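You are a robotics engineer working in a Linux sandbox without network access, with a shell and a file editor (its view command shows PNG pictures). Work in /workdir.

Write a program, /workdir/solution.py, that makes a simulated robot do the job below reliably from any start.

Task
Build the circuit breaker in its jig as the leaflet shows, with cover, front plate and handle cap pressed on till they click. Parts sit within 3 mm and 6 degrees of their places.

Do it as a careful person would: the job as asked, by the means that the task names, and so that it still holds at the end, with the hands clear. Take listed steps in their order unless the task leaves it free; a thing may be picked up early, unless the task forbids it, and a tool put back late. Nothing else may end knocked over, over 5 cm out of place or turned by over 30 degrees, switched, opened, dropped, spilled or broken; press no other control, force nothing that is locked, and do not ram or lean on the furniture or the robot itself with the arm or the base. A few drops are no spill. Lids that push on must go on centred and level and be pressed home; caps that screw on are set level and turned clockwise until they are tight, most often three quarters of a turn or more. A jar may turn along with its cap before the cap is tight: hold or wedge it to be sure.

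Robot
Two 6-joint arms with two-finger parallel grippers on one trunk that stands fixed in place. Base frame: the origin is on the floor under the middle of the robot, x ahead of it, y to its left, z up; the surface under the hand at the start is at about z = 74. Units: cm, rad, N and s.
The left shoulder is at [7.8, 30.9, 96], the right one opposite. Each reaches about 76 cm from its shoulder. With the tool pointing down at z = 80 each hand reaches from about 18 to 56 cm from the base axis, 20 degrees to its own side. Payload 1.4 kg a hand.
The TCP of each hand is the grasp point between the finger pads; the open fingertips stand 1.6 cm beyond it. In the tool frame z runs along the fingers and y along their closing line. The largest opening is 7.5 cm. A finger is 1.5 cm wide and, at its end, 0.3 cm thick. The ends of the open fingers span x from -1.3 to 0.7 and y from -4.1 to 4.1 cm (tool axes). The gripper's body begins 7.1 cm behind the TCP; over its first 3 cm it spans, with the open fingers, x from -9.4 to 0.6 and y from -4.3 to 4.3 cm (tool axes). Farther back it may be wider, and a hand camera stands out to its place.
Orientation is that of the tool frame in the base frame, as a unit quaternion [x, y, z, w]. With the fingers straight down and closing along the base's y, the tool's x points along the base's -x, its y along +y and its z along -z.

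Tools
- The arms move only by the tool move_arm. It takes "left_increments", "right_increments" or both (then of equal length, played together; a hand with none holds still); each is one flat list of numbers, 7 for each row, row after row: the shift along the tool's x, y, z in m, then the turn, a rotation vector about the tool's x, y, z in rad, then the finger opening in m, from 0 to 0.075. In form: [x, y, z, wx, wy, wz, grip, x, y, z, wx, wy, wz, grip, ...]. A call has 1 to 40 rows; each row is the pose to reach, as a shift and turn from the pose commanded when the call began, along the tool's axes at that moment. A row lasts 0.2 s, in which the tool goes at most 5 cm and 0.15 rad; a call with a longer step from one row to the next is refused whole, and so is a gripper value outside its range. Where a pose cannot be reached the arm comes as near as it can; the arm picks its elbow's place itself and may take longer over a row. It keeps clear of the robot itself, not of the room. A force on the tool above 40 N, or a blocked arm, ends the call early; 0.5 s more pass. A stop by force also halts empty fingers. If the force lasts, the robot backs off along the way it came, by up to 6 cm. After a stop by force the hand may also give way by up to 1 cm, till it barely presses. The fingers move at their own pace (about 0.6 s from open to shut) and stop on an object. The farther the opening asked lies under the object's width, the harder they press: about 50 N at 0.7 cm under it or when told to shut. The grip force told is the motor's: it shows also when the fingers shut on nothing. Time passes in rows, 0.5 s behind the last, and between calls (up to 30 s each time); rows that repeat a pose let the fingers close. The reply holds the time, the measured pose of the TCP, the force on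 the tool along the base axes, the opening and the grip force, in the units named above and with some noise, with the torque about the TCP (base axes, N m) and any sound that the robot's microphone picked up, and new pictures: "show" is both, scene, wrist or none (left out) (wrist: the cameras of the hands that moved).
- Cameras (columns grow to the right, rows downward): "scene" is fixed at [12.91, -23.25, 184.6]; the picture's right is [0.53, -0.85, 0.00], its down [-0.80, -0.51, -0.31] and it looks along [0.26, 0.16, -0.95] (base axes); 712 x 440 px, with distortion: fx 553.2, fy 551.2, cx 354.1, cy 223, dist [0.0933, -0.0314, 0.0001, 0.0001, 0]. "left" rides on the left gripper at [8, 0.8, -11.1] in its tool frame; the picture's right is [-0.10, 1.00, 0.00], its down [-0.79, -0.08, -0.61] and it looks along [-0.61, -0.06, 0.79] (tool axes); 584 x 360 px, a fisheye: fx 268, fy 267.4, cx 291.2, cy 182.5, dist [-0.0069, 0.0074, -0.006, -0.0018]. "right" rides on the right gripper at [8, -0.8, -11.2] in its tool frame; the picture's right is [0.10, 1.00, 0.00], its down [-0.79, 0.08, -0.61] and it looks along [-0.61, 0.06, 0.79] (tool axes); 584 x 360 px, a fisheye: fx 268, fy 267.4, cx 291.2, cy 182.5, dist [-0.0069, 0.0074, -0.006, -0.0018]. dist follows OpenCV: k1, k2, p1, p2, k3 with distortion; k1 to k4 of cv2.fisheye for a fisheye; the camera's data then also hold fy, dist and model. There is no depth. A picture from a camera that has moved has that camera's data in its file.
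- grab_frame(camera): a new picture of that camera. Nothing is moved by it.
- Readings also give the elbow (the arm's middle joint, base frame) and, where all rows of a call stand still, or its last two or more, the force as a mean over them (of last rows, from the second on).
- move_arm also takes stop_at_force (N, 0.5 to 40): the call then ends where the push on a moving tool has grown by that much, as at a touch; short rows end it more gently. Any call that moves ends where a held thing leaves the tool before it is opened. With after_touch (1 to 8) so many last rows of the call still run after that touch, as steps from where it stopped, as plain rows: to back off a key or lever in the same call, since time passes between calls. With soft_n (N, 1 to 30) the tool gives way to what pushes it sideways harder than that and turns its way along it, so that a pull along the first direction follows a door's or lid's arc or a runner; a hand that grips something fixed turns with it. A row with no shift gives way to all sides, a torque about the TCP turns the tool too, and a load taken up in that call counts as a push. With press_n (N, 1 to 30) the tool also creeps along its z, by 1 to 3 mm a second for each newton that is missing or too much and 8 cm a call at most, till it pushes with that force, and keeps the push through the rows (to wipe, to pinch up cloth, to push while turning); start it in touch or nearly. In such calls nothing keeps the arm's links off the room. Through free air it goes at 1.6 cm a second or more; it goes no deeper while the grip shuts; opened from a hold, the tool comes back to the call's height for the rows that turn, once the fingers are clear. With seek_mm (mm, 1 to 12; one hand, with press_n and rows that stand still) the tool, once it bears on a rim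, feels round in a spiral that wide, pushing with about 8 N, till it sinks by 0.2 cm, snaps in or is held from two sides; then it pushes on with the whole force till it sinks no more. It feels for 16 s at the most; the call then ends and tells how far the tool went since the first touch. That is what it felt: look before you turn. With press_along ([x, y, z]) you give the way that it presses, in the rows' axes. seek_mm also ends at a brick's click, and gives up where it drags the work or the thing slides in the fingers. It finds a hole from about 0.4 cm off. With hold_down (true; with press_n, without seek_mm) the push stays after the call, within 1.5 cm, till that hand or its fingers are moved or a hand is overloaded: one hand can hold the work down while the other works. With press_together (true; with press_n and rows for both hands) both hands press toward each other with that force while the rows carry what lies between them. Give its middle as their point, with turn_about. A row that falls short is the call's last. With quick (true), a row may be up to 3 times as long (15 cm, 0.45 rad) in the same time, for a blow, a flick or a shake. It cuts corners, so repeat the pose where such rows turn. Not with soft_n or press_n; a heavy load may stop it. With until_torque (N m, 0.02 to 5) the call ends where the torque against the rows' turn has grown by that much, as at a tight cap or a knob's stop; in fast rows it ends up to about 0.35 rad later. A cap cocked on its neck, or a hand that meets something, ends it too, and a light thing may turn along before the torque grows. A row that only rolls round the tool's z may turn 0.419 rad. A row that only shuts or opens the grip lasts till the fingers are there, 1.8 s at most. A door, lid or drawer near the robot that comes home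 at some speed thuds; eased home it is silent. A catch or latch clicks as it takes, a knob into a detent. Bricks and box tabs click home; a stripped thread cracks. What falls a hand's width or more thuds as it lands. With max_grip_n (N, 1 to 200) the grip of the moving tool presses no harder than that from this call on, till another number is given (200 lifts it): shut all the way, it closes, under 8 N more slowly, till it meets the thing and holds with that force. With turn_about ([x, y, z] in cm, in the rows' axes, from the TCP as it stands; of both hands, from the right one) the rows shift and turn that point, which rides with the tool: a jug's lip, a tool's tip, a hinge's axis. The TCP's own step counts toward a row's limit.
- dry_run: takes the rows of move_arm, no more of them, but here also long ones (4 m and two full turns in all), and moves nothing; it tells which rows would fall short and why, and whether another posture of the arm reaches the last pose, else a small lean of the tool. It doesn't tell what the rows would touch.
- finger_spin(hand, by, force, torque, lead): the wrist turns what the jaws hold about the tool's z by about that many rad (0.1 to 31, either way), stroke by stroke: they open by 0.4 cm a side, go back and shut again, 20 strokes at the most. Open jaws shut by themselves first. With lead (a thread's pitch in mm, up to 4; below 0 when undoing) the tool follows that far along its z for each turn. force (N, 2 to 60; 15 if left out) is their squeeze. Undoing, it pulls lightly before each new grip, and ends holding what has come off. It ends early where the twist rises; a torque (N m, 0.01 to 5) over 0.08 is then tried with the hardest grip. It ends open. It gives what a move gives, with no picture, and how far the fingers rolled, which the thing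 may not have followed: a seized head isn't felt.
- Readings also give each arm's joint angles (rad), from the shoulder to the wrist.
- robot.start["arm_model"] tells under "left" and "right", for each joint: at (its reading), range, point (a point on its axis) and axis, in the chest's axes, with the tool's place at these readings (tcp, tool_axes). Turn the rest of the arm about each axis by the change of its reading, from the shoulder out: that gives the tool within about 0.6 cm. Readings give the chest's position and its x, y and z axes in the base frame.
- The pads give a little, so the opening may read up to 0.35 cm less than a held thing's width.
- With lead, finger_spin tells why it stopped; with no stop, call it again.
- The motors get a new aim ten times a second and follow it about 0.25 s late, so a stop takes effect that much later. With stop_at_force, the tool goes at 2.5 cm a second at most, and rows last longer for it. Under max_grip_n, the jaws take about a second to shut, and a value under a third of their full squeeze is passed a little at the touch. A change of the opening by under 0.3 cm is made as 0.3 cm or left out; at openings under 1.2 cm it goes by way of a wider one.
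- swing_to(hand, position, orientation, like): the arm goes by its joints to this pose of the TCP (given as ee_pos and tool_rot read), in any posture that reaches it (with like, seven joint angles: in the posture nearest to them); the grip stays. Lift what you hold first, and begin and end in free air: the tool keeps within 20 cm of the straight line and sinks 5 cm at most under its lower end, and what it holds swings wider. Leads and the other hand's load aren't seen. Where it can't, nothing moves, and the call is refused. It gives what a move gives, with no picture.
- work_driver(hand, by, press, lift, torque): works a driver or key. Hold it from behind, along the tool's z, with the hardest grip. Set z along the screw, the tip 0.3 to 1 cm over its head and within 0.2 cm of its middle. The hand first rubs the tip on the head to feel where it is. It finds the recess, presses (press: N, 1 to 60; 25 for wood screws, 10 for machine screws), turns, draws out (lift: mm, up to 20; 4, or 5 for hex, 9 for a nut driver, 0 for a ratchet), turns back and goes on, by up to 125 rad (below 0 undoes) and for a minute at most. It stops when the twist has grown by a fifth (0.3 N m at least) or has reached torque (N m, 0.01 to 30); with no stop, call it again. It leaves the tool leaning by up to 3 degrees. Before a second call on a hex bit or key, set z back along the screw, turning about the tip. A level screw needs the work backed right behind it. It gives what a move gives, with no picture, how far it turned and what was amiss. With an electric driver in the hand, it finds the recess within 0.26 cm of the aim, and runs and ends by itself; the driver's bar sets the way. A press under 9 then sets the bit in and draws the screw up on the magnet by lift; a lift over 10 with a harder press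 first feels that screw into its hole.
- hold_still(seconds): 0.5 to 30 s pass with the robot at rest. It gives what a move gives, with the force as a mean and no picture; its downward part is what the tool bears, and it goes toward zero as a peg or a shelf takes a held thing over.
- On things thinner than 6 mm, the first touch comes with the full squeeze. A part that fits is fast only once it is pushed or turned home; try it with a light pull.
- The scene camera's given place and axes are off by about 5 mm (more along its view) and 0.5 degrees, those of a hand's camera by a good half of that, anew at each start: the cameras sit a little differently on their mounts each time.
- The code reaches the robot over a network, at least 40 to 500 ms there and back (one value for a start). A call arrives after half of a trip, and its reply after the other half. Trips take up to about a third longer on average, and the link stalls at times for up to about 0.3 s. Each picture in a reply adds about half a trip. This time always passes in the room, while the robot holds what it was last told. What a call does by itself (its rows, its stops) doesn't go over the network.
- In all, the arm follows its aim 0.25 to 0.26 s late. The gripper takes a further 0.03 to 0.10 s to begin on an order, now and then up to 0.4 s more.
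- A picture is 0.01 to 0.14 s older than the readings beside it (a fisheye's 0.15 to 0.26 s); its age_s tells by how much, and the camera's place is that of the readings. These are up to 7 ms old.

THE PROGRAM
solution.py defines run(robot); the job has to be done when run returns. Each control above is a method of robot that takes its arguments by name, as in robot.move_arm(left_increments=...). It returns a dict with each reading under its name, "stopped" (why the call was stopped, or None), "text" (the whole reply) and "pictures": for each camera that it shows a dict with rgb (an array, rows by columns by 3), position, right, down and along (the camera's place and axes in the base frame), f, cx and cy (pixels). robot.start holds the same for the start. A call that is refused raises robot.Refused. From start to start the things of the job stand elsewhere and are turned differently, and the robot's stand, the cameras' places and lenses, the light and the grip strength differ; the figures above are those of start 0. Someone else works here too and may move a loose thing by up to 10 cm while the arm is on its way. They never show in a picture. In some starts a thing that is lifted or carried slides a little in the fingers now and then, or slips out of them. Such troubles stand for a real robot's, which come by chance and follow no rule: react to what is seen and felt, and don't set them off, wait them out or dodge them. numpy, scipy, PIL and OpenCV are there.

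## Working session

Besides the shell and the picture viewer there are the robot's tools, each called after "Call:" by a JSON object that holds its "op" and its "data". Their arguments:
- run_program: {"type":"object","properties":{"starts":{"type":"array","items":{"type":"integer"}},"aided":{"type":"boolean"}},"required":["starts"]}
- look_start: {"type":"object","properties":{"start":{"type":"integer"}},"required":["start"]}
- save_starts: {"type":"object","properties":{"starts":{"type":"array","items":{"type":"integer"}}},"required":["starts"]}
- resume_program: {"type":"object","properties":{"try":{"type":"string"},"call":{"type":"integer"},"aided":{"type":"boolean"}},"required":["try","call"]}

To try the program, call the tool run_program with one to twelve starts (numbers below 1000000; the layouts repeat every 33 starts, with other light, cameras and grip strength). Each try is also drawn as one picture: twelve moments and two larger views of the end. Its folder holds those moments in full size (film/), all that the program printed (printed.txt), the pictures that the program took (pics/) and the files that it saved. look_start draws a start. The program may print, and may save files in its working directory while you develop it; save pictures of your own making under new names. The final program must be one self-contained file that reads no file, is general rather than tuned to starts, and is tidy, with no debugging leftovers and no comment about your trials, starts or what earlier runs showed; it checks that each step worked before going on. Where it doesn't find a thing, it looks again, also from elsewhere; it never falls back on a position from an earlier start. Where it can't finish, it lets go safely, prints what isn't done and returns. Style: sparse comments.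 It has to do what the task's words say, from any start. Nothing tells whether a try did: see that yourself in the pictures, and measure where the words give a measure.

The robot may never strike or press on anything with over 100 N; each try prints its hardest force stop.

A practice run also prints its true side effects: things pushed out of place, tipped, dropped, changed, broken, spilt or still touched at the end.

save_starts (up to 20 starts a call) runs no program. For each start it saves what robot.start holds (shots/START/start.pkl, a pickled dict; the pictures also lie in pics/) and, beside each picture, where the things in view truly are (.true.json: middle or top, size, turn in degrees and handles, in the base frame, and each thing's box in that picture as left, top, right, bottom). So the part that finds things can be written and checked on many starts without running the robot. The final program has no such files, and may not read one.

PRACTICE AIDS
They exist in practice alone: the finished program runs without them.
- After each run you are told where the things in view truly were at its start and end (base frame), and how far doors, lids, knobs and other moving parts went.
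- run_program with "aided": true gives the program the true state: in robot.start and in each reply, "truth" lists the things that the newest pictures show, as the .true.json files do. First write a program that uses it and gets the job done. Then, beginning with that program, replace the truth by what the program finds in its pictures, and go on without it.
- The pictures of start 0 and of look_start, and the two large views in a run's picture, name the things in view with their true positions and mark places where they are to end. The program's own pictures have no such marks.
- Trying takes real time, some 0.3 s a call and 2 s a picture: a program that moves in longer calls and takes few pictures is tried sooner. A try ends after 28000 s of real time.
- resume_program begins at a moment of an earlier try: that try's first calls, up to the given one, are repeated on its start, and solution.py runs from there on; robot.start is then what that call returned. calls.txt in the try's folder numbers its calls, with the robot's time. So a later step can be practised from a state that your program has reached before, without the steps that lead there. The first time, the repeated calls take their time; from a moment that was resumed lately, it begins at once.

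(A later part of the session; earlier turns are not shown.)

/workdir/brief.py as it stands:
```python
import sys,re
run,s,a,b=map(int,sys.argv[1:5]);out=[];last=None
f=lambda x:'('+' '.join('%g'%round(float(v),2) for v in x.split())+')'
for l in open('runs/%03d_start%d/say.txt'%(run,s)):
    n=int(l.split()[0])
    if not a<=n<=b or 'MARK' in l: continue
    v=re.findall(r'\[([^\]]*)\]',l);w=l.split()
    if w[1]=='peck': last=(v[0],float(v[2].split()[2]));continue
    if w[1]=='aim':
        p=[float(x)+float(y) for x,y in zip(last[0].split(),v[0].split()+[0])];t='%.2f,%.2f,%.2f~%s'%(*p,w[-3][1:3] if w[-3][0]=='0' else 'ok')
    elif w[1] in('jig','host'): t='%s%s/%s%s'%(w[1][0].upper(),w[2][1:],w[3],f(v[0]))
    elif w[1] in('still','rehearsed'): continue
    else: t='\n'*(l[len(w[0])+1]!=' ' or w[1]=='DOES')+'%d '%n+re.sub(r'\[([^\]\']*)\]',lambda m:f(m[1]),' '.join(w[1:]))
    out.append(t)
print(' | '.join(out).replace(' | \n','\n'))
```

Call:
{"op": "run_program", "data": {"starts": [100,101,102,103,104,105,106,107,108,109,110,111]}}

```text
start 100: the program ran to its end; ended at 1380 s after 544 calls; force stops 0; side effects: none; picture: runs/025_start100/film.png
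truly, at the start (base frame, cm): fixed contact middle [55.8, 11.8, 75.7], turned -24.0 degrees; splitter pack middle [38.9, 12.2, 76.0], turned 131.0 degrees; trip unit middle [47.1, -42.1, 76.2], turned -160.0 degrees; fixed contact middle [57.3, -3.7, 75.7], turned -61.0 degrees; splitter pack middle [44.4, 7.0, 76.0], turned -109.0 degrees; trip unit middle [28.5, -18.4, 76.2], turned 156.0 degrees; fixed contact middle [60.4, 23.4, 75.7], turned -97.0 degrees; splitter pack middle [34.0, 17.3, 76.0], turned -95.0 degrees; trip unit middle [53.7, -33.1, 76.2], turned -167.0 degrees; contact crossbar middle [32.2, -1.1, 75.3], turned -112.0 degrees; toggle mechanism middle [43.6, 26.6, 77.8], turned -58.0 degrees; alarm switch middle [26.4, -24.7, 75.1], turned -172.0 degrees; shunt release middle [59.1, -43.4, 75.1], turned -82.0 degrees; phase barrier middle [41.1, 19.0, 77.3], turned 0.0 degrees; phase barrier middle [43.7, 19.0, 77.3], turned 0.0 degrees; phase barrier middle [46.3, 19.0, 77.3], turned 0.0 degrees
truly, at the end (base frame, cm): fixed contact middle [50.2, -15.1, 77.0], turned -90.0 degrees; trip unit middle [39.6, -15.1, 77.5], turned -90.0 degrees; fixed contact middle [50.2, -18.4, 77.0], turned -90.0 degrees; trip unit middle [39.6, -18.5, 77.5], turned -90.0 degrees; fixed contact middle [50.2, -11.6, 77.0], turned -90.0 degrees; trip unit middle [39.5, -11.6, 77.5], turned -90.0 degrees; toggle mechanism middle [44.8, -15.1, 79.0], turned -90.0 degrees; phase barrier middle [55.1, -16.7, 78.0], turned -90.0 degrees; phase barrier middle [55.1, -13.3, 78.0], turned -90.0 degrees; phase barrier middle [35.0, -16.8, 78.0], turned 90.0 degrees; phase barrier middle [35.0, -13.4, 78.0], turned 90.0 degrees; vented cover middle [45.0, -15.0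, 79.3], turned -90.0 degrees; front plate middle [45.0, -15.0, 81.1], turned -90.0 degrees; handle cap middle [45.1, -15.1, 83.1], turned 90.0 degrees
291 TROUBLE the spot for the toggle mechanism is not free
The circuit breaker is built.
calls 544 pictures 135 real 1740 cpu 125 MB 271

start 101: the program ran to its end; ended at 1832 s after 708 calls; force stops 0; side effects: none; picture: runs/025_start101/film.png
truly, at the start (base frame, cm): fixed contact middle [37.1, 32.1, 75.7], turned -166.0 degrees; splitter pack middle [58.7, 8.9, 76.0], turned 22.0 degrees; trip unit middle [67.8, 7.9, 76.2], turned -31.0 degrees; fixed contact middle [52.0, 3.0, 75.7], turned -28.0 degrees; splitter pack middle [40.5, 14.6, 76.0], turned -52.0 degrees; trip unit middle [62.9, -21.0, 76.2], turned 67.0 degrees; fixed contact middle [60.3, 34.2, 75.7], turned -162.0 degrees; splitter pack middle [34.5, 18.3, 76.0], turned -133.0 degrees; trip unit middle [60.1, -36.4, 76.2], turned 176.0 degrees; contact crossbar middle [38.9, 2.6, 75.3], turned -115.0 degrees; toggle mechanism middle [60.4, 17.6, 77.8], turned -171.0 degrees; alarm switch middle [66.0, -13.4, 75.1], turned 92.0 degrees; shunt release middle [52.7, -27.6, 75.1], turned 91.0 degrees; phase barrier middle [46.1, 24.0, 77.3], turned 0.0 degrees; phase barrier middle [48.7, 24.0, 77.3], turned 0.0 degrees; phase barrier middle [51.3, 24.0, 77.3], turned 0.0 degrees
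truly, at the end (base frame, cm): fixed contact middle [55.2, -6.5, 77.0], turned -90.0 degrees; trip unit middle [44.6, -13.3, 77.5], turned -90.0 degrees; fixed contact middle [55.2, -9.9, 77.0], turned -90.0 degrees; trip unit middle [44.6, -9.9, 77.5], turned -90.0 degrees; fixed contact middle [55.2, -13.3, 77.0], turned -89.0 degrees; trip unit middle [44.6, -6.5, 77.5], turned -90.0 degrees; phase barrier middle [60.1, -11.6, 78.0], turned -90.0 degrees; phase barrier middle [60.1, -8.2, 78.0], turned -90.0 degrees; phase barrier middle [40.0, -8.2, 78.0], turned 90.0 degrees; phase barrier middle [40.0, -11.6, 78.0], turned 90.0 degrees; vented cover middle [50.0, -9.9, 79.3], turned -90.0 degrees; front plate middle [50.0, -9.9, 81.1], turned -90.0 degrees; handle cap middle [50.0, -10.0, 83.1], turned -90.0 degrees
54 TROUBLE the fixed contact sits badly in the fingers
114 TROUBLE the fixed contact sits badly in the fingers
375 TROUBLE something stands next to the toggle mechanism
389 TROUBLE the fingers do not get down round the toggle mechanism
The circuit breaker is built.
calls 708 pictures 163 real 2334 cpu 171 MB 286

start 102: the program ran to its end; ended at 1432 s after 619 calls; force stops 1, the hardest at 42 N; side effects: none; picture: runs/025_start102/film.png
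truly, at the start (base frame, cm): fixed contact middle [55.4, -37.9, 75.7], turned 115.0 degrees; splitter pack middle [54.7, 0.1, 76.0], turned -80.0 degrees; trip unit middle [27.1, -23.3, 76.2], turned 0.0 degrees; fixed contact middle [24.5, 5.2, 75.7], turned 137.0 degrees; splitter pack middle [52.8, 22.2, 76.0], turned 4.0 degrees; trip unit middle [37.8, -45.9, 76.2], turned 170.0 degrees; fixed contact middle [55.1, -10.9, 75.7], turned 170.0 degrees; splitter pack middle [42.0, 21.8, 76.0], turned 34.0 degrees; trip unit middle [43.0, -58.2, 76.2], turned -7.0 degrees; contact crossbar middle [25.9, -7.7, 75.3], turned -109.0 degrees; toggle mechanism middle [28.2, 11.6, 77.8], turned 106.0 degrees; alarm switch middle [65.7, -40.6, 75.1], turned 64.0 degrees; shunt release middle [25.1, -62.4, 75.1], turned 152.0 degrees; phase barrier middle [36.1, 14.0, 77.3], turned 0.0 degrees; phase barrier middle [38.7, 14.0, 77.3], turned 0.0 degrees; phase barrier middle [41.3, 14.0, 77.3], turned 0.0 degrees
truly, at the end (base frame, cm): fixed contact middle [45.2, -20.0, 77.0], turned -90.0 degrees; trip unit middle [34.6, -16.6, 77.5], turned -90.0 degrees; fixed contact middle [45.2, -23.4, 77.0], turned -90.0 degrees; trip unit middle [34.6, -20.0, 77.5], turned -90.0 degrees; fixed contact middle [45.2, -16.6, 77.0], turned -90.0 degrees; trip unit middle [34.5, -23.3, 77.5], turned -90.0 degrees; phase barrier middle [50.1, -21.7, 78.0], turned -90.0 degrees; phase barrier middle [50.1, -18.3, 78.0], turned -90.0 degrees; phase barrier middle [30.0, -21.6, 78.0], turned 90.0 degrees; phase barrier middle [30.0, -18.3, 78.0], turned 90.0 degrees; vented cover middle [40.0, -20.0, 79.3], turned -90.0 degrees; front plate middle [40.0, -20.0, 81.1], turned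 -90.0 degrees; handle cap middle [39.9, -20.0, 83.1], turned 91.0 degrees
65 TROUBLE the fixed contact slipped out of the fingers
417 TROUBLE something stands next to the handle cap
430 TROUBLE something stands next to the handle cap
463 TROUBLE the handle cap sits badly in the fingers
489 TROUBLE something stands next to the phase barrier
The circuit breaker is built.
calls 619 pictures 157 real 1876 cpu 155 MB 283

start 103: the program ran to its end; ended at 2227 s after 824 calls; force stops 0; side effects: none; picture: runs/025_start103/film.png
truly, at the start (base frame, cm): fixed contact middle [32.7, 38.0, 75.7], turned 149.0 degrees; splitter pack middle [58.4, 6.3, 76.0], turned 155.0 degrees; trip unit middle [59.2, -4.9, 76.2], turned -78.0 degrees; fixed contact middle [59.3, 14.6, 75.7], turned 8.0 degrees; splitter pack middle [45.6, 38.2, 76.0], turned 177.0 degrees; trip unit middle [49.9, -28.3, 76.2], turned 28.0 degrees; fixed contact middle [57.0, 39.4, 75.7], turned -152.0 degrees; splitter pack middle [45.9, 5.8, 76.0], turned 0.0 degrees; trip unit middle [50.1, -21.1, 76.2], turned 156.0 degrees; contact crossbar middle [33.7, 21.0, 75.3], turned -9.0 degrees; toggle mechanism middle [44.6, 13.6, 77.8], turned 72.0 degrees; alarm switch middle [53.7, -44.9, 75.1], turned 144.0 degrees; shunt release middle [57.9, -30.4, 75.1], turned 60.0 degrees; phase barrier middle [41.1, 29.0, 77.3], turned 0.0 degrees; phase barrier middle [43.7, 29.0, 77.3], turned 0.0 degrees; phase barrier middle [46.3, 29.0, 77.3], turned 0.0 degrees
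truly, at the end (base frame, cm): fixed contact middle [50.2, -5.0, 77.0], turned -90.0 degrees; trip unit middle [39.6, -8.4, 77.5], turned -90.0 degrees; fixed contact middle [50.2, -8.4, 77.0], turned -89.0 degrees; trip unit middle [39.5, -5.0, 77.5], turned -90.0 degrees; fixed contact middle [50.2, -1.6, 77.0], turned -89.0 degrees; trip unit middle [39.6, -1.6, 77.5], turned -90.0 degrees; phase barrier middle [35.0, -3.3, 78.0], turned 90.0 degrees; phase barrier middle [55.1, -3.3, 78.0], turned -90.0 degrees; phase barrier middle [35.0, -6.7, 78.0], turned -90.0 degrees; phase barrier middle [55.1, -6.7, 78.0], turned -90.0 degrees; vented cover middle [45.0, -5.0, 79.3], turned -90.0 degrees; front plate middle [45.0, -5.0, 81.1], turned -90.0 degrees; handle cap middle [45.0, -5.0, 83.1], turned 90.0 degrees
93 TROUBLE the fixed contact slipped out of the fingers
123 TROUBLE the spot for the fixed contact is not free
135 TROUBLE the spot for the fixed contact is not free
419 TROUBLE the cover slipped out of the fingers
467 TROUBLE the shunt release is not where it was
602 TROUBLE the phase barrier sits badly in the fingers
609 TROUBLE the phase barrier sits badly in the fingers
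614 TROUBLE the spot for the phase barrier is not free
740 TROUBLE the phase barrier does not go in
The circuit breaker is built.
calls 824 pictures 222 real 2720 cpu 173 MB 274

start 104: the program ran to its end; ended at 1469 s after 550 calls; force stops 0; side effects: none; picture: runs/025_start104/film.png
truly, at the start (base frame, cm): fixed contact middle [55.6, 3.2, 75.7], turned 94.0 degrees; splitter pack middle [25.0, 1.9, 76.0], turned 19.0 degrees; trip unit middle [58.6, -49.0, 76.2], turned -96.0 degrees; fixed contact middle [57.5, 13.9, 75.7], turned -93.0 degrees; splitter pack middle [46.6, 7.1, 76.0], turned -41.0 degrees; trip unit middle [26.3, -22.9, 76.2], turned -112.0 degrees; fixed contact middle [54.4, -9.2, 75.7], turned 9.0 degrees; splitter pack middle [51.6, 23.9, 76.0], turned 168.0 degrees; trip unit middle [55.2, -22.5, 76.2], turned 63.0 degrees; contact crossbar middle [32.7, -4.1, 75.3], turned 81.0 degrees; toggle mechanism middle [27.8, 20.3, 77.8], turned 0.0 degrees; alarm switch middle [52.2, -32.8, 75.1], turned 55.0 degrees; shunt release middle [51.3, -43.7, 75.1], turned 25.0 degrees; phase barrier middle [36.1, 14.0, 77.3], turned 0.0 degrees; phase barrier middle [38.7, 14.0, 77.3], turned 0.0 degrees; phase barrier middle [41.3, 14.0, 77.3], turned 0.0 degrees
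truly, at the end (base frame, cm): fixed contact middle [45.2, -16.6, 77.0], turned -90.0 degrees; trip unit middle [34.6, -16.6, 77.5], turned -90.0 degrees; fixed contact middle [45.2, -23.5, 77.0], turned -90.0 degrees; trip unit middle [34.6, -20.1, 77.5], turned -90.0 degrees; fixed contact middle [45.1, -20.1, 77.0], turned -90.0 degrees; trip unit middle [34.5, -23.4, 77.5], turned -90.0 degrees; toggle mechanism middle [39.8, -20.1, 79.0], turned -90.0 degrees; phase barrier middle [50.1, -21.8, 78.0], turned -90.0 degrees; phase barrier middle [50.1, -18.3, 78.0], turned -90.0 degrees; phase barrier middle [30.0, -18.4, 78.0], turned 90.0 degrees; phase barrier middle [30.0, -21.7, 78.0], turned 90.0 degrees; vented cover middle [40.0, -20.0, 79.3], turned -90.0 degrees; front plate middle [40.0, -20.0, 81.1], turned -90.0 degrees; handle cap middle [40.1, -20.1, 83.1], turned -90.0 degrees
88 TROUBLE the fixed contact is not where it was
230 TROUBLE the trip unit slipped out of the fingers
The circuit breaker is built.
calls 550 pictures 134 real 1801 cpu 134 MB 279

start 105: the program ran to its end; ended at 1331 s after 536 calls; force stops 0; side effects: none; picture: runs/025_start105/film.png
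truly, at the start (base frame, cm): fixed contact middle [50.6, 24.9, 75.7], turned 64.0 degrees; splitter pack middle [64.3, -17.5, 76.0], turned -74.0 degrees; trip unit middle [34.8, -22.6, 76.2], turned -95.0 degrees; fixed contact middle [34.5, -12.0, 75.7], turned -7.0 degrees; splitter pack middle [50.1, -5.0, 76.0], turned -87.0 degrees; trip unit middle [46.2, -51.2, 76.2], turned -82.0 degrees; fixed contact middle [64.6, -28.5, 75.7], turned -83.0 degrees; splitter pack middle [34.5, 3.1, 76.0], turned -56.0 degrees; trip unit middle [59.0, -46.6, 76.2], turned 151.0 degrees; contact crossbar middle [63.4, 15.1, 75.3], turned -36.0 degrees; toggle mechanism middle [54.7, -0.6, 77.8], turned -2.0 degrees; alarm switch middle [52.4, -51.5, 75.1], turned -60.0 degrees; shunt release middle [64.6, -35.3, 75.1], turned -31.0 degrees; phase barrier middle [46.1, 14.0, 77.3], turned 0.0 degrees; phase barrier middle [48.7, 14.0, 77.3], turned 0.0 degrees; phase barrier middle [51.3, 14.0, 77.3], turned 0.0 degrees
truly, at the end (base frame, cm): fixed contact middle [55.2, -23.3, 77.0], turned -90.0 degrees; trip unit middle [44.5, -20.1, 77.5], turned -90.0 degrees; fixed contact middle [55.2, -20.0, 77.0], turned -90.0 degrees; trip unit middle [44.6, -16.5, 77.5], turned -90.0 degrees; fixed contact middle [55.2, -16.6, 77.0], turned -90.0 degrees; trip unit middle [44.5, -23.4, 77.5], turned -90.0 degrees; phase barrier middle [60.1, -21.6, 78.0], turned -90.0 degrees; phase barrier middle [60.1, -18.3, 78.0], turned -90.0 degrees; phase barrier middle [40.0, -21.7, 78.0], turned 90.0 degrees; phase barrier middle [40.0, -18.3, 78.0], turned 90.0 degrees; vented cover middle [50.0, -20.0, 79.3], turned -90.0 degrees; front plate middle [50.0, -20.0, 81.1],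 turned -89.0 degrees; handle cap middle [49.9, -20.0, 83.1], turned -89.0 degrees
The circuit breaker is built.
calls 536 pictures 131 real 1740 cpu 132 MB 278

start 106: the program ran to its end; ended at 1421 s after 565 calls; force stops 0; side effects: none; picture: runs/025_start106/film.png
truly, at the start (base frame, cm): fixed contact middle [56.2, 13.1, 75.7], turned -123.0 degrees; splitter pack middle [65.7, 14.7, 76.0], turned -61.0 degrees; trip unit middle [58.8, -25.5, 76.2], turned 126.0 degrees; fixed contact middle [42.1, 14.3, 75.7], turned -28.0 degrees; splitter pack middle [28.2, 16.5, 76.0], turned -98.0 degrees; trip unit middle [50.8, -34.3, 76.2], turned 126.0 degrees; fixed contact middle [64.7, 29.4, 75.7], turned -180.0 degrees; splitter pack middle [46.5, 5.4, 76.0], turned -163.0 degrees; trip unit middle [49.4, -23.8, 76.2], turned -105.0 degrees; contact crossbar middle [29.9, -4.9, 75.3], turned -111.0 degrees; toggle mechanism middle [61.6, -5.3, 77.8], turned -30.0 degrees; alarm switch middle [59.7, -11.8, 75.1], turned -27.0 degrees; shunt release middle [52.3, -45.0, 75.1], turned -73.0 degrees; phase barrier middle [41.1, 24.0, 77.3], turned 0.0 degrees; phase barrier middle [43.7, 24.0, 77.3], turned 0.0 degrees; phase barrier middle [46.3, 24.0, 77.3], turned 0.0 degrees
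truly, at the end (base frame, cm): fixed contact middle [50.2, -6.6, 77.0], turned -89.0 degrees; trip unit middle [39.6, -13.4, 77.5], turned -90.0 degrees; fixed contact middle [50.2, -10.0, 77.0], turned -89.0 degrees; trip unit middle [39.6, -6.7, 77.5], turned -90.0 degrees; fixed contact middle [50.2, -13.5, 77.0], turned -90.0 degrees; trip unit middle [39.6, -10.1, 77.5], turned -90.0 degrees; phase barrier middle [55.1, -11.7, 78.0], turned -90.0 degrees; phase barrier middle [55.1, -8.3, 78.0], turned -90.0 degrees; phase barrier middle [35.0, -8.4, 78.0], turned 90.0 degrees; phase barrier middle [35.0, -11.8, 78.0], turned 90.0 degrees; vented cover middle [45.0, -10.0, 79.3], turned -90.0 degrees; front plate middle [45.0, -10.0, 81.1], turned -90.0 degrees; handle cap middle [45.0, -10.1, 83.1], turned 91.0 degrees
60 TROUBLE the fingers missed the fixed contact
The circuit breaker is built.
calls 565 pictures 137 real 1783 cpu 125 MB 265

start 107: the program ran to its end; ended at 1305 s after 555 calls; force stops 0; side effects: none; picture: runs/025_start107/film.png
truly, at the start (base frame, cm): fixed contact middle [37.3, 21.1, 75.7], turned 95.0 degrees; splitter pack middle [29.8, -10.5, 76.0], turned -128.0 degrees; trip unit middle [57.7, -4.4, 76.2], turned -61.0 degrees; fixed contact middle [30.7, 42.2, 75.7], turned -161.0 degrees; splitter pack middle [45.2, 17.4, 76.0], turned -66.0 degrees; trip unit middle [50.3, -46.9, 76.2], turned 102.0 degrees; fixed contact middle [52.5, 17.3, 75.7], turned 102.0 degrees; splitter pack middle [55.6, 28.5, 76.0], turned 22.0 degrees; trip unit middle [62.3, -34.6, 76.2], turned -9.0 degrees; contact crossbar middle [44.0, 9.5, 75.3], turned 167.0 degrees; toggle mechanism middle [32.4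, 12.9, 77.8], turned 163.0 degrees; alarm switch middle [57.9, -25.0, 75.1], turned 14.0 degrees; shunt release middle [49.5, -24.2, 75.1], turned -48.0 degrees; phase barrier middle [41.1, 29.0, 77.3], turned 0.0 degrees; phase barrier middle [43.7, 29.0, 77.3], turned 0.0 degrees; phase barrier middle [46.3, 29.0, 77.3], turned 0.0 degrees
truly, at the end (base frame, cm): fixed contact middle [50.2, -5.0, 77.0], turned -90.0 degrees; trip unit middle [39.5, -4.9, 77.5], turned -90.0 degrees; fixed contact middle [50.2, -1.6, 77.0], turned -90.0 degrees; trip unit middle [39.6, -1.6, 77.5], turned -90.0 degrees; fixed contact middle [50.2, -8.4, 77.0], turned -90.0 degrees; trip unit middle [39.6, -8.4, 77.5], turned -90.0 degrees; toggle mechanism middle [44.7, -5.0, 79.0], turned -90.0 degrees; phase barrier middle [55.1, -3.3, 78.0], turned -90.0 degrees; phase barrier middle [35.0, -3.3, 78.0], turned 90.0 degrees; phase barrier middle [35.0, -6.7, 78.0], turned 90.0 degrees; phase barrier middle [55.1, -6.7, 78.0], turned -90.0 degrees; vented cover middle [45.0, -5.0, 79.3], turned -90.0 degrees; front plate middle [45.0, -5.0, 81.1], turned -89.0 degrees; handle cap middle [44.9, -5.0, 83.1], turned -89.0 degrees
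57 TROUBLE the fixed contact is not where it was
The circuit breaker is built.
calls 555 pictures 141 real 1681 cpu 126 MB 265

start 108: the program ran to its end; ended at 1789 s after 695 calls; force stops 0; side effects: none; picture: runs/025_start108/film.png
truly, at the start (base frame, cm): fixed contact middle [60.0, 4.3, 75.7], turned -130.0 degrees; splitter pack middle [43.2, 19.6, 76.0], turned -28.0 degrees; trip unit middle [44.6, -36.3, 76.2], turned -19.0 degrees; fixed contact middle [38.5, 12.0, 75.7], turned 17.0 degrees; splitter pack middle [31.1, -7.5, 76.0], turned -151.0 degrees; trip unit middle [53.4, -33.5, 76.2], turned -119.0 degrees; fixed contact middle [59.4, 34.5, 75.7], turned 61.0 degrees; splitter pack middle [37.0, 38.2, 76.0], turned -136.0 degrees; trip unit middle [53.7, -19.3, 76.2], turned 87.0 degrees; contact crossbar middle [28.9, 7.5, 75.3], turned 92.0 degrees; toggle mechanism middle [51.4, 9.2, 77.8], turned -13.0 degrees; alarm switch middle [52.8, -27.0, 75.1], turned 35.0 degrees; shunt release middle [64.7, -35.2, 75.1], turned 145.0 degrees; phase barrier middle [41.1, 29.0, 77.3], turned 0.0 degrees; phase barrier middle [43.7, 29.0, 77.3], turned 0.0 degrees; phase barrier middle [46.3, 29.0, 77.3], turned 0.0 degrees
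truly, at the end (base frame, cm): fixed contact middle [50.2, -8.3, 77.0], turned -90.0 degrees; trip unit middle [39.6, -5.0, 77.5], turned -90.0 degrees; fixed contact middle [50.2, -5.0, 77.0], turned -90.0 degrees; trip unit middle [39.6, -1.6, 77.5], turned -90.0 degrees; fixed contact middle [50.2, -1.6, 77.0], turned -91.0 degrees; trip unit middle [39.6, -8.4, 77.5], turned -90.0 degrees; toggle mechanism middle [44.8, -4.9, 79.0], turned -90.0 degrees; phase barrier middle [55.1, -3.3, 78.0], turned -90.0 degrees; phase barrier middle [35.0, -3.3, 78.0], turned 90.0 degrees; phase barrier middle [35.0, -6.7, 78.0], turned 90.0 degrees; phase barrier middle [55.1, -6.7, 78.0], turned -90.0 degrees; vented cover middle [45.0, -5.0, 79.3], turned -90.0 degrees; front plate middle [45.0, -5.0, 81.1], turned -90.0 degrees; handle cap middle [45.0, -4.9, 83.1], turned 91.0 degrees
266 TROUBLE the contact crossbar is not where it was
278 TROUBLE the fingers do not get down round the contact crossbar
337 TROUBLE the spot for the toggle mechanism is not free
427 TROUBLE the cover does not go in
546 TROUBLE the fingers do not get down round the handle cap
The circuit breaker is built.
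calls 695 pictures 175 real 2239 cpu 144 MB 271

start 109: the program ran to its end; ended at 1494 s after 568 calls; force stops 0; side effects: none; picture: runs/025_start109/film.png
truly, at the start (base frame, cm): fixed contact middle [58.7, -35.4, 75.7], turned -75.0 degrees; splitter pack middle [60.1, 8.0, 76.0], turned 66.0 degrees; trip unit middle [61.2, -9.9, 76.2], turned -37.0 degrees; fixed contact middle [55.1, -1.7, 75.7], turned -15.0 degrees; splitter pack middle [32.7, 31.2, 76.0], turned 18.0 degrees; trip unit middle [52.6, -51.0, 76.2], turned -7.0 degrees; fixed contact middle [41.8, 6.4, 75.7], turned 19.0 degrees; splitter pack middle [30.9, -17.2, 76.0], turned 161.0 degrees; trip unit middle [31.8, -53.6, 76.2], turned 149.0 degrees; contact crossbar middle [52.0, 30.7, 75.3], turned -15.0 degrees; toggle mechanism middle [65.2, 18.5, 77.8], turned -120.0 degrees; alarm switch middle [39.8, -52.4, 75.1], turned 158.0 degrees; shunt release middle [48.3, -42.6, 75.1], turned 51.0 degrees; phase barrier middle [41.1, 19.0, 77.3], turned 0.0 degrees; phase barrier middle [43.7, 19.0, 77.3], turned 0.0 degrees; phase barrier middle [46.3, 19.0, 77.3], turned 0.0 degrees
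truly, at the end (base frame, cm): fixed contact middle [50.2, -11.7, 77.0], turned -90.0 degrees; trip unit middle [39.6, -18.4, 77.5], turned -90.0 degrees; fixed contact middle [50.2, -18.4, 77.0], turned -90.0 degrees; trip unit middle [39.6, -11.7, 77.5], turned -90.0 degrees; fixed contact middle [50.2, -15.0, 77.0], turned -90.0 degrees; trip unit middle [39.6, -15.0, 77.5], turned -90.0 degrees; toggle mechanism middle [44.8, -15.1, 79.0], turned -90.0 degrees; phase barrier middle [55.1, -16.8, 78.0], turned -90.0 degrees; phase barrier middle [55.1, -13.3, 78.0], turned -90.0 degrees; phase barrier middle [35.0, -13.4, 78.0], turned 90.0 degrees; phase barrier middle [35.0, -16.8, 78.0], turned 90.0 degrees; vented cover middle [45.0, -15.0, 79.3], turned -90.0 degrees; front plate middle [45.0, -15.0, 81.1], turned -90.0 degrees; handle cap middle [45.0, -15.1, 83.1], turned -91.0 degrees
232 TROUBLE the trip unit is not where it was
328 TROUBLE the spot for the toggle mechanism is not free
The circuit breaker is built.
calls 568 pictures 137 real 1822 cpu 127 MB 272

start 110: the program ran to its end; ended at 1515 s after 580 calls; force stops 0; side effects: none; picture: runs/025_start110/film.png
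truly, at the start (base frame, cm): fixed contact middle [60.7, 0.3, 75.7], turned -38.0 degrees; splitter pack middle [68.1, 1.3, 76.0], turned 155.0 degrees; trip unit middle [33.7, -32.5, 76.2], turned -180.0 degrees; fixed contact middle [62.9, 9.3, 75.7], turned 116.0 degrees; splitter pack middle [46.4, 24.0, 76.0], turned -163.0 degrees; trip unit middle [59.3, -35.2, 76.2], turned -60.0 degrees; fixed contact middle [39.5, -2.8, 75.7], turned -79.0 degrees; splitter pack middle [61.3, -18.8, 76.0], turned -84.0 degrees; trip unit middle [46.9, -49.6, 76.2], turned -150.0 degrees; contact crossbar middle [50.7, -3.4, 75.3], turned 26.0 degrees; toggle mechanism middle [36.0, -21.1, 77.8], turned -160.0 degrees; alarm switch middle [50.4, -56.9, 75.1], turned -2.0 degrees; shunt release middle [64.4, -28.0, 75.1], turned 20.0 degrees; phase barrier middle [46.1, 14.0, 77.3], turned 0.0 degrees; phase barrier middle [48.7, 14.0, 77.3], turned 0.0 degrees; phase barrier middle [51.3, 14.0, 77.3], turned 0.0 degrees
truly, at the end (base frame, cm): fixed contact middle [55.2, -23.4, 77.0], turned -90.0 degrees; splitter pack middle [54.7, -23.4, 77.8], turned -90.0 degrees; trip unit middle [44.5, -20.1, 77.5], turned -90.0 degrees; fixed contact middle [55.2, -16.6, 77.0], turned -90.0 degrees; splitter pack middle [54.7, -16.6, 77.8], turned -90.0 degrees; trip unit middle [44.6, -23.5, 77.5], turned -88.0 degrees; fixed contact middle [55.2, -20.0, 77.0], turned -90.0 degrees; splitter pack middle [54.8, -20.1, 77.8], turned -90.0 degrees; trip unit middle [44.6, -16.7, 77.5], turned -90.0 degrees; contact crossbar middle [51.7, -20.0, 77.5], turned -90.0 degrees; toggle mechanism middle [40.5, -29.3, 76.0], turned -107.0 degrees; alarm switch middle [50.4, -56.9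, 75.1], turned -2.0 degrees; shunt release middle [64.4, -28.0, 75.1], turned 20.0 degrees; phase barrier middle [46.1, 14.0, 77.3], turned 0.0 degrees; phase barrier middle [48.7, 14.0, 77.3], turned 0.0 degrees; phase barrier middle [51.3, 14.0, 77.3], turned 0.0 degrees
90    DOES NOT SIT
106    DOES NOT SIT
122    DOES NOT SIT
127 TROUBLE the fixed contact does not sit right
206 TROUBLE the spot for the fixed contact is not free
219 TROUBLE the spot for the fixed contact is not free
411 TROUBLE the toggle mechanism slipped out of the fingers
446 TROUBLE the fingers do not get down round the toggle mechanism
471 TROUBLE no toggle mechanism is to be seen
489 TROUBLE no toggle mechanism is to be seen
507 TROUBLE no toggle mechanism is to be seen
525 TROUBLE no toggle mechanism is to be seen
543 TROUBLE no toggle mechanism is to be seen
561 TROUBLE no toggle mechanism is to be seen
579 TROUBLE no toggle mechanism is to be seen
Stopped: no toggle mechanism is to be seen. Not fitted: toggle mechanism, cover, alarm switch, shunt release, front plate, handle cap, phase barrier, phase barrier, phase barrier, phase barrier.
calls 580 pictures 175 real 2156 cpu 539 MB 263

start 111: the program ran to its end; ended at 1509 s after 601 calls; force stops 0; side effects: none; picture: runs/025_start111/film.png
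truly, at the start (base frame, cm): fixed contact middle [27.9, 12.9, 75.7], turned 95.0 degrees; splitter pack middle [37.6, 13.1, 76.0], turned -11.0 degrees; trip unit middle [50.9, -24.5, 76.2], turned -9.0 degrees; fixed contact middle [52.2, 25.7, 75.7], turned 62.0 degrees; splitter pack middle [24.8, -4.5, 76.0], turned -11.0 degrees; trip unit middle [42.6, -29.2, 76.2], turned 152.0 degrees; fixed contact middle [45.2, 8.0, 75.7], turned -120.0 degrees; splitter pack middle [53.1, 5.9, 76.0], turned 104.0 degrees; trip unit middle [38.2, -52.5, 76.2], turned 102.0 degrees; contact crossbar middle [30.9, 3.8, 75.3], turned -1.0 degrees; toggle mechanism middle [47.0, 32.8, 77.8], turned 152.0 degrees; alarm switch middle [51.7, -33.1, 75.1], turned 21.0 degrees; shunt release middle [55.3, -40.4, 75.1], turned -115.0 degrees; phase barrier middle [36.1, 24.0, 77.3], turned 0.0 degrees; phase barrier middle [38.7, 24.0, 77.3], turned 0.0 degrees; phase barrier middle [41.3, 24.0, 77.3], turned 0.0 degrees
truly, at the end (base frame, cm): fixed contact middle [45.2, -13.4, 77.0], turned -89.0 degrees; trip unit middle [34.6, -10.0, 77.5], turned -90.0 degrees; fixed contact middle [45.2, -6.7, 77.0], turned -90.0 degrees; trip unit middle [34.6, -6.7, 77.5], turned -90.0 degrees; fixed contact middle [45.1, -10.1, 77.0], turned -90.0 degrees; trip unit middle [34.6, -13.5, 77.5], turned -90.0 degrees; phase barrier middle [50.1, -11.7, 78.0], turned -90.0 degrees; phase barrier middle [50.1, -8.3, 78.0], turned -90.0 degrees; phase barrier middle [30.0, -8.4, 78.0], turned 90.0 degrees; phase barrier middle [30.0, -11.7, 78.0], turned 90.0 degrees; vented cover middle [40.0, -10.0, 79.3], turned -90.0 degrees; front plate middle [40.0, -10.0, 81.1], turned -90.0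 degrees; handle cap middle [39.9, -10.0, 83.1], turned -89.0 degrees
75 TROUBLE the fixed contact sits badly in the fingers
171 TROUBLE the splitter pack slipped out of the fingers
469 TROUBLE the handle cap lies another way round
The circuit breaker is built.
calls 601 pictures 143 real 1882 cpu 144 MB 281
```

```bash
cd /workdir && python3 brief.py 025 103 560 830 | cut -c1-200 | head -120
```

```text
J.88/1009(-0.09 0.09 0.01) | H.52/16(0.01 0.02 -0) | -0.16,-0.03,0.92~.0 | J.86/998(-0.11 0.06 -0.05) | H.10/5(0.07 0 -0) | -0.00,0.07,0.26~.9 | 567 HEARD snap None | 567 pressed 20 (0.9 1.4 20.9) Tru
571 phase barrier (10.03 -1.7 1.31) phas (50 28) Ly45/45=6.0 | 575 sight 0.54+0.61 (-0.19 -0.32 0.06) -0.4 | 575 solved (-0 0 0) (0 -0.05 0) | 576 at (0.01 -0.05 -0.04) (0.27 0.07 -0.35) (0 -0.3 0.9) 
590 phase barrier (10.03 1.7 1.31) phas (47 28) Ly40/40=3.9 | 594 sight 0.89+0.68 (-0.02 -0.08 0.02) 0.3 | 594 solved (0 -0 0.01) (0.01 -0.07 0) | 595 at (0.05 0.1 0.02) (0.1 0.05 -0.05) (-1.6 0.7 1.4
602 TROUBLE the phase barrier sits badly in the fingers
602 phase barrier (10.03 1.7 1.31) phas (47 28) Ly40/40=3.9 | J.00/0(-0 -0 -0) | J.87/689(0.08 0.23 0.1) | 609 side 0.96 (-0.05 0 -0.45) (0 0.5 0)
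609 TROUBLE the phase barrier sits badly in the fingers | 614 down (-0.08 0.09 1.79) (-7.4 10 12.9)
614 TROUBLE the spot for the phase barrier is not free | 622 looked; missing () | 627 down (0.03 0.06 0.2) (-2 -0.6 6.9) | 637 barrier? 0.65 149 (35.47 36.44 76.72) lean 2 0.00 True | 637 looked; miss
647 phase barrier (10.03 1.7 1.31) phas (45 28) Ly35/35=4.8 | 650 sight 0.98+0.82 (0 -0.07 0.13) 0.5 | 650 solved (0 -0 0) (0.01 -0.01 0) | 651 at (0.02 -0.07 -0.1) (0.19 0.14 0.04) (0.3 -0.1 0.3) | 6
740 TROUBLE the phase barrier does not go in
740 phase barrier (10.03 1.7 1.31) phas (45 28) Ly35/35=4.8 | J.97/330(-0.02 0.01 0.1) | J.87/695(0.03 0.21 -0.01) | 747 side 0.88 (0.1 0 0.3) (0 -0.5 0) | 0.02,-0.06,2.00~.0 | J.98/342(-0 0.06 0.09) 
771 phase barrier (-10.03 1.7 1.31) phas (42 28) Ly0/0=0.7 | 775 sight 1.16+0.75 (0.08 0.12 0.18) -0.4 | 775 solved (-0 0 -0) (0 -0.01 0) | 776 at (0.01 -0.09 -0.01) (-0.25 -0.11 -0.14) (-0.8 0.3 0.8)
794 phase barrier (-10.03 -1.7 1.31) phas (35 37) Ly18/70>(30 7)=5.6 then phas (35 37) Ry108/20=0.0 | 797 at (-0.01 0.01 -0.06) (0.17 0.1 -0) (0.5 0.3 0.9) | 798 grip 0.35 of 0.28 | 804 at (-0.02 0.03
```

```bash
cd /workdir && python3 brief.py 025 110 380 492 | cut -c1-220 | head -70
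```

```text
J.63/797(0.06 0.01 0) | 381 sits 0.77 240 | 381 off (0 -0.05 0.16) (0.2 1.03 2.1) misfit 4.3 | J.63/808(0.07 -0 -0)
381 contact crossbar (1.66 0 2.28) cont (51 -2) Rx20/20=2.4 | 386 sight 1.18+0.79 (-0.05 -0.23 0.09) -0.4 | 386 solved (0 -0 0) (-0.01 -0.01 0) | 387 at (0.01 0.03 0.1) (0.1 -0.13 -0.23) (0 -0.3 1.8) | 388 grip 1.92 of 1
404 toggle mechanism (-0.28 0 1.31) togg (36 -21) Ry10/10d0.1=1.0 | 407 sight 0.71+0.65 (0.05 -0.05 0.04) -0.1 | 407 solved (0 0 0) (0 -0.01 0) | 408 at (-0.01 0.04 0.1) (-0.08 -0.22 0.18) (0.4 0.3 0.9) | 409 grip 2.91 o
411 TROUBLE the toggle mechanism slipped out of the fingers | 418 looked; missing () | 420 sight 0.72+0.16 (0.25 -0.43 0.05) 7.5 | 420 sight 0.73+0.26 (1.33 -0.81 -0.12) -13.9 | 420 examine toggle mechanism (7.03 7.91) |
426 cover (43 1 74) cove (44 -37) Rx0/0>(43 1)=1.7 | 429 sight 1.17+0.83 (-0.15 0.07 0.2) -0.0 | 429 solved (-0 0 -0) (0 0.01 0) | 430 at (-0.18 0.01 0.1) (0.09 -0.21 -0.23) (-0.1 0.6 1) | 431 grip 3.57 of 3.56 | 432 hel
439 toggle mechanism (39 -33.75 74.37) togg (40 -29) Rx40/36>(39 -34)=4.3 | 443 sight 0.97+0.32 (0.24 -0.56 0.3) -3.4 | 444 at (1.11 -0.31 -0.98) (0.99 3.27 0.82) (-5 -1.8 7.6) | 445 at (-0.34 -0.07 0.06) (0.32 -0.98 0.2
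446 TROUBLE the fingers do not get down round the toggle mechanism | 453 looked; missing ['toggle mechanism'] | 471 looked; missing ['toggle mechanism']
471 TROUBLE no toggle mechanism is to be seen | 489 looked; missing ['toggle mechanism']
489 TROUBLE no toggle mechanism is to be seen
```

```bash
cd /workdir && awk '$1>=404 && $1<=453' runs/025_start110/say.txt | cut -c1-170; ls runs/025_start110/pics | sed -n '105,135p' | tr '\n' ' '; grep -n "^def \|^class " dev.py
```

```text
404    sight 0.63+0.82 [0.03 0.1  0.15] 0.3
404    sight 0.55+0.68 [0.08 0.07 0.1 ] 0.4
404    examine toggle mechanism [11.61  9.8 ]
404 toggle mechanism [-0.28  0.    1.31] togg [ 36. -21.] Ry10/10d0.1=1.0
406    rehearsed [-0.02 -0.13  0.09]
407    sight 0.71+0.65 [ 0.05 -0.05  0.04] -0.1
407    solved [0. 0. 0.] [ 0.   -0.01  0.  ]
408    at [-0.01  0.04  0.1 ] [-0.08 -0.22  0.18] [0.4 0.3 0.9]
409    grip 2.91 of 2.96
410    held 0.69 [-0.06  0.01  0.  ] [-0.03  0.02  0.06] bias 0.11
411    HEARD None stopped in row 6 (right hand): the held thing left the tool; the commanded pose is now the measured one
411 TROUBLE the toggle mechanism slipped out of the fingers
418    looked; missing []
418 MARK 1
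420    sight 0.72+0.16 [ 0.25 -0.43  0.05] 7.5
420    sight 0.73+0.26 [ 1.33 -0.81 -0.12] -13.9
420    examine toggle mechanism [7.03 7.91]
422    sight 0.74+0.23 [-0.22  0.21  0.11] 0.8
422    sight 0.73+0.24 [-0.51  0.38 -0.2 ] 7.6
422    examine toggle mechanism [14.82 15.64]
424    sight 0.58+0.25 [-0.14 -0.77 -0.02] 5.6
424    sight 0.60+0.22 [ 0.1  -0.64  0.18] 0.7
424    examine toggle mechanism [21.49 22.2 ]
426    sight 0.71+0.23 [0.05 0.29 0.1 ] 0.2
426    sight 0.76+0.27 [ 0.62 -0.12  0.49] -5.3
426    examine toggle mechanism [29.02 30.52]
426 cover [43.  1. 74.] cove [ 44. -37.] Rx0/0>[43.  1.]=1.7
428    rehearsed [ 0.07 -0.13  0.14]
429    sight 1.17+0.83 [-0.15  0.07  0.2 ] -0.0
429    solved [-0.  0. -0.] [0.   0.01 0.  ]
430    at [-0.18  0.01  0.1 ] [ 0.09 -0.21 -0.23] [-0.1  0.6  1. ]
431    grip 3.57 of 3.56
432    held 0.76 [-0.05  0.04 -0.06] [-0.51 -0.14  0.27] bias 0.22
434    rehearsed [-0.24  0.05 -0.29]
435    still 0.88 of 0.88
436    down [-0.23  0.01  0.06] [-2.4 -1.1  4.7]
439 MARK 1
439 toggle mechanism [ 39.   -33.75  74.37] togg [ 40. -29.] Rx40/36>[ 39. -34.]=4.3
442    rehearsed [0.06 0.07 0.03]
443    sight 0.97+0.32 [ 0.24 -0.56  0.3 ] -3.4
444    at [ 1.11 -0.31 -0.98] [0.99 3.27 0.82] [-5.  -1.8  7.6]
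445    at [-0.34 -0.07  0.06] [ 0.32 -0.98  0.25] [-4.4  1.8 10. ]
446    at [ 0.74 -0.42 -0.51] [1.41 3.88 1.39] [-4.4 -2.1  7.5]
446 TROUBLE the fingers do not get down round the toggle mechanism
453    still there? toggle mechanism [ 40.46 -29.08  75.48] 0.89 [0.18 0.28 0.18]
453    looked; missing ['toggle mechanism']
453 MARK 2
217_right.json 217_right.png 229_right.json 229_right.png 234_right.json 234_right.png 237_right.json 237_right.png 241_right.json 241_right.png 246_left.json 246_left.png 248_left.json 248_left.png 250_left.json 250_left.png 254_right.json 254_right.png 258_right.json 258_right.png 260_right.json 260_right.png 262_right.json 262_right.png 265_right.json 265_right.png 274_right.json 274_right.png 277_right.json 277_right.png 280_right.json 5:def load(run): return pickle.load(open(glob.glob(f'/workdir/runs/{run:03d}_*/log.pkl')[0],'rb'))
6:def pic(l): return list(l['pictures'].values())[0]
7:def start(i): return pickle.load(open(f'/workdir/shots/{i}/start.pkl','rb'))
8:def save(name,im): cv2.imwrite(f'/workdir/v/{name}.png',np.clip(im,0,255).astype(np.uint8)[...,::-1])
9:def grid(ims,n):
13:def overlay(view,things,ks=None,c=None,w=160,size=460,gamma=.75,text='',reach=2):
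28:def plot(series,w=320,h=240,title='',line=True):
41:def runlog(run,s=None):
50:class Replay:
60:def truth(s):
66:def surveyed(f,fn=None):
73:class Resume(Replay):
75:def at(run,s,n):
80:def cached(run,s): return runlog(run,s)
81:def state(run,s,n):
88:def drawn(w,view,things,c=None,width=200,size=460,text=''):
91:def commands(run,s):
104:def pecks(run,s):
114:def world_at(run,s,n):
118:def sidepic(run,s,n,width=150,size=460):
123:def raw(run,s,a,b):
129:def pmap(f,xs):
133:def crop(v,p,half=75,size=300,text=''):
```

```bash
cd /workdir && awk '$1>=590 && $1<=668' runs/025_start103/say.txt | cut -c1-170; awk '$1>=794' runs/025_start103/say.txt | cut -c1-170
```

```text
590    jig 0.85 566 [0.1  0.2  0.04] [0.13 0.09 0.28]
590    side sits 0.34 [0.05 0.   0.05] [0. 2. 0.]
590 MARK 0
590 MARK 0
590 phase barrier [10.03  1.7   1.31] phas [47. 28.] Ly40/40=3.9
593    rehearsed [ 0.13  0.02 -0.03]
594    sight 0.89+0.68 [-0.02 -0.08  0.02] 0.3
594    solved [ 0.   -0.    0.01] [ 0.01 -0.07  0.  ]
595    at [0.05 0.1  0.02] [ 0.1   0.05 -0.05] [-1.6  0.7  1.4]
596    grip 0.29 of 0.28
598    rehearsed [-0.15  0.07  0.03]
600    jig 0.96 303 [ 0.1   0.11 -0.01] [-0.11  0.22  0.22]
602    jig 0.85 645 [0.04 0.23 0.03] [0.1  0.1  0.29]
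602    side 0.58 [-1.09  0.   -1.25] [ 0.  37.5  0. ]
602 TROUBLE the phase barrier sits badly in the fingers
602 MARK 1
602 phase barrier [10.03  1.7   1.31] phas [47. 28.] Ly40/40=3.9
605    rehearsed [ 0.1  -0.   -0.05]
607    jig 0.00 0 [-0. -0. -0.] [0. 0. 0.]
609    jig 0.87 689 [0.08 0.23 0.1 ] [ 0.23 -0.08  0.19]
609    side 0.96 [-0.05  0.   -0.45] [0.  0.5 0. ]
609 TROUBLE the phase barrier sits badly in the fingers
609 MARK 2
612    rehearsed [ 0.04  0.04 -0.17]
614    down [-0.08  0.09  1.79] [-7.4 10.  12.9]
614 TROUBLE the spot for the phase barrier is not free
622    looked; missing []
622 MARK 3
625    rehearsed [ 0.08 -0.16  0.06]
627    down [0.03 0.06 0.2 ] [-2.  -0.6  6.9]
637    still there? phase barrier [42.28 28.23 77.31] 1.39 [0.7  0.79 0.89]
637    still there? phase barrier [44.88 28.15 77.3 ] 1.45 [0.98 0.89 0.77]
637    still there? phase barrier [35.52 36.06 76.75] 1.43 [0.56 0.59 0.65]
637    barrier? 0.65 149 [35.47 36.44 76.72] lean 2 0.00 True
637    looked; missing []
647    barrier 0.53 [35.41 36.5  76.99] [-0.03 -0.03  1.  ] [-0.5  0.  -1.  -1.5]
647    top [0.5  0.5  0.52] [-2.12  2.32 -1.6   0.  ]
647 phase barrier [10.03  1.7   1.31] phas [45. 28.] Ly35/35=4.8
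649    rehearsed [-0.06  0.01 -0.  ]
650    sight 0.98+0.82 [ 0.   -0.07  0.13] 0.5
650    solved [ 0. -0.  0.] [ 0.01 -0.01  0.  ]
651    at [ 0.02 -0.07 -0.1 ] [0.19 0.14 0.04] [ 0.3 -0.1  0.3]
652    grip 0.39 of 0.28
654    rehearsed [-0.39  0.27 -0.45]
655    rehearsed [ 0.02  0.03 -0.21]
657    jig 0.99 296 [-0.42 -0.    0.36] [-0.07 -0.07  0.17]
659    jig 0.88 642 [ 0.03  0.2  -0.  ] [0.04 0.11 0.31]
659    side 0.68 [-0.05  0.    0.15] [ 0.  -1.5  0. ]
660    peck [ 0.16 -0.11  2.04] [-0.17 -0.18 -0.34] 1.41 [ 0.9 -0.3  0.5] False
660    aim [-0. -0.] through 0.00 drop 0.00
662    jig 0.98 316 [-0.39  0.    0.36] [-0.12 -0.06  0.19]
663    jig 0.88 643 [ 0.03  0.19 -0.  ] [0.1  0.11 0.28]
663    side 0.69 [-0.    0.   -0.05] [0.  1.5 0. ]
664    peck [ 0.18 -0.11  2.02] [-0.18 -0.3  -0.24] 1.41 [0.7 0.7 1.3] False
664    aim [-0. -0.] through 0.00 drop 0.00
666    jig 0.87 645 [0.05 0.15 0.01] [0.07 0.07 0.22]
666    side 0.69 [-0.05  0.   -0.1 ] [0.  1.5 0. ]
667    peck [ 0.18 -0.11  1.95] [-0.22 -0.32 -0.13] 1.41 [ 1.2 -0.1  1.8] False
667    aim [-0. -0.] through 0.00 drop 0.00
794    jig 0.73 827 [ 0.07 -0.06  0.04] [-0.17 -0.09 -0.06]
794    sits 0.59 98
794    off [-0.04  0.12 -0.22] [ 0.72  1.32 -0.84] misfit 1.8
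794 MARK 0
794 MARK 0
794 phase barrier [-10.03  -1.7    1.31] phas [35. 37.] Ly18/70>[30.  7.]=5.6 then phas [35. 37.] Ry108/20=0.0
796    rehearsed [ 0.06  0.11 -0.28]
797    at [-0.01  0.01 -0.06] [ 0.17  0.1  -0.  ] [0.5 0.3 0.9]
798    grip 0.35 of 0.28
803    rehearsed [ 0.01  0.   -0.28]
804    at [-0.02  0.03 -0.15] [ 0.17 -0.16 -0.18] [0.4 0.  1.7]
805    grip 0.16 of 0.28
811    rehearsed [0.03 0.03 0.01]
813    jig 0.73 618 [-0.11  0.04  0.07] [ 0.09 -0.08 -0.2 ]
815    jig 0.84 522 [ 0.09 -0.    0.07] [ 0.02 -0.09 -0.27]
815    side 0.62 [-0.1   0.   -0.05] [0. 2. 0.]
816    peck [-0.01 -0.03  1.43] [-0.04 -0.09  0.16] 1.41 [1.1 0.5 2.3] False
817    peck [-0.05 -0.04  0.33] [-0.17  0.16  0.06] 0.26 [-0.8  0.4  0.2] False
818    peck [-0.09 -0.06 -0.22] [-0.28  0.16  0.08] -0.90 [-1.5  0.3  7.4] False
818    aim [-0. -0.] through 0.96 drop 0.00
818    end [-0.19 -0.02 -0.15]
822    jig 0.84 481 [0.06 0.02 0.03] [ 0.08 -0.03 -0.17]
822    side sits 0.69 [ 0.04  0.   -0.25] [0. 3. 0.]
822 MARK 0
```

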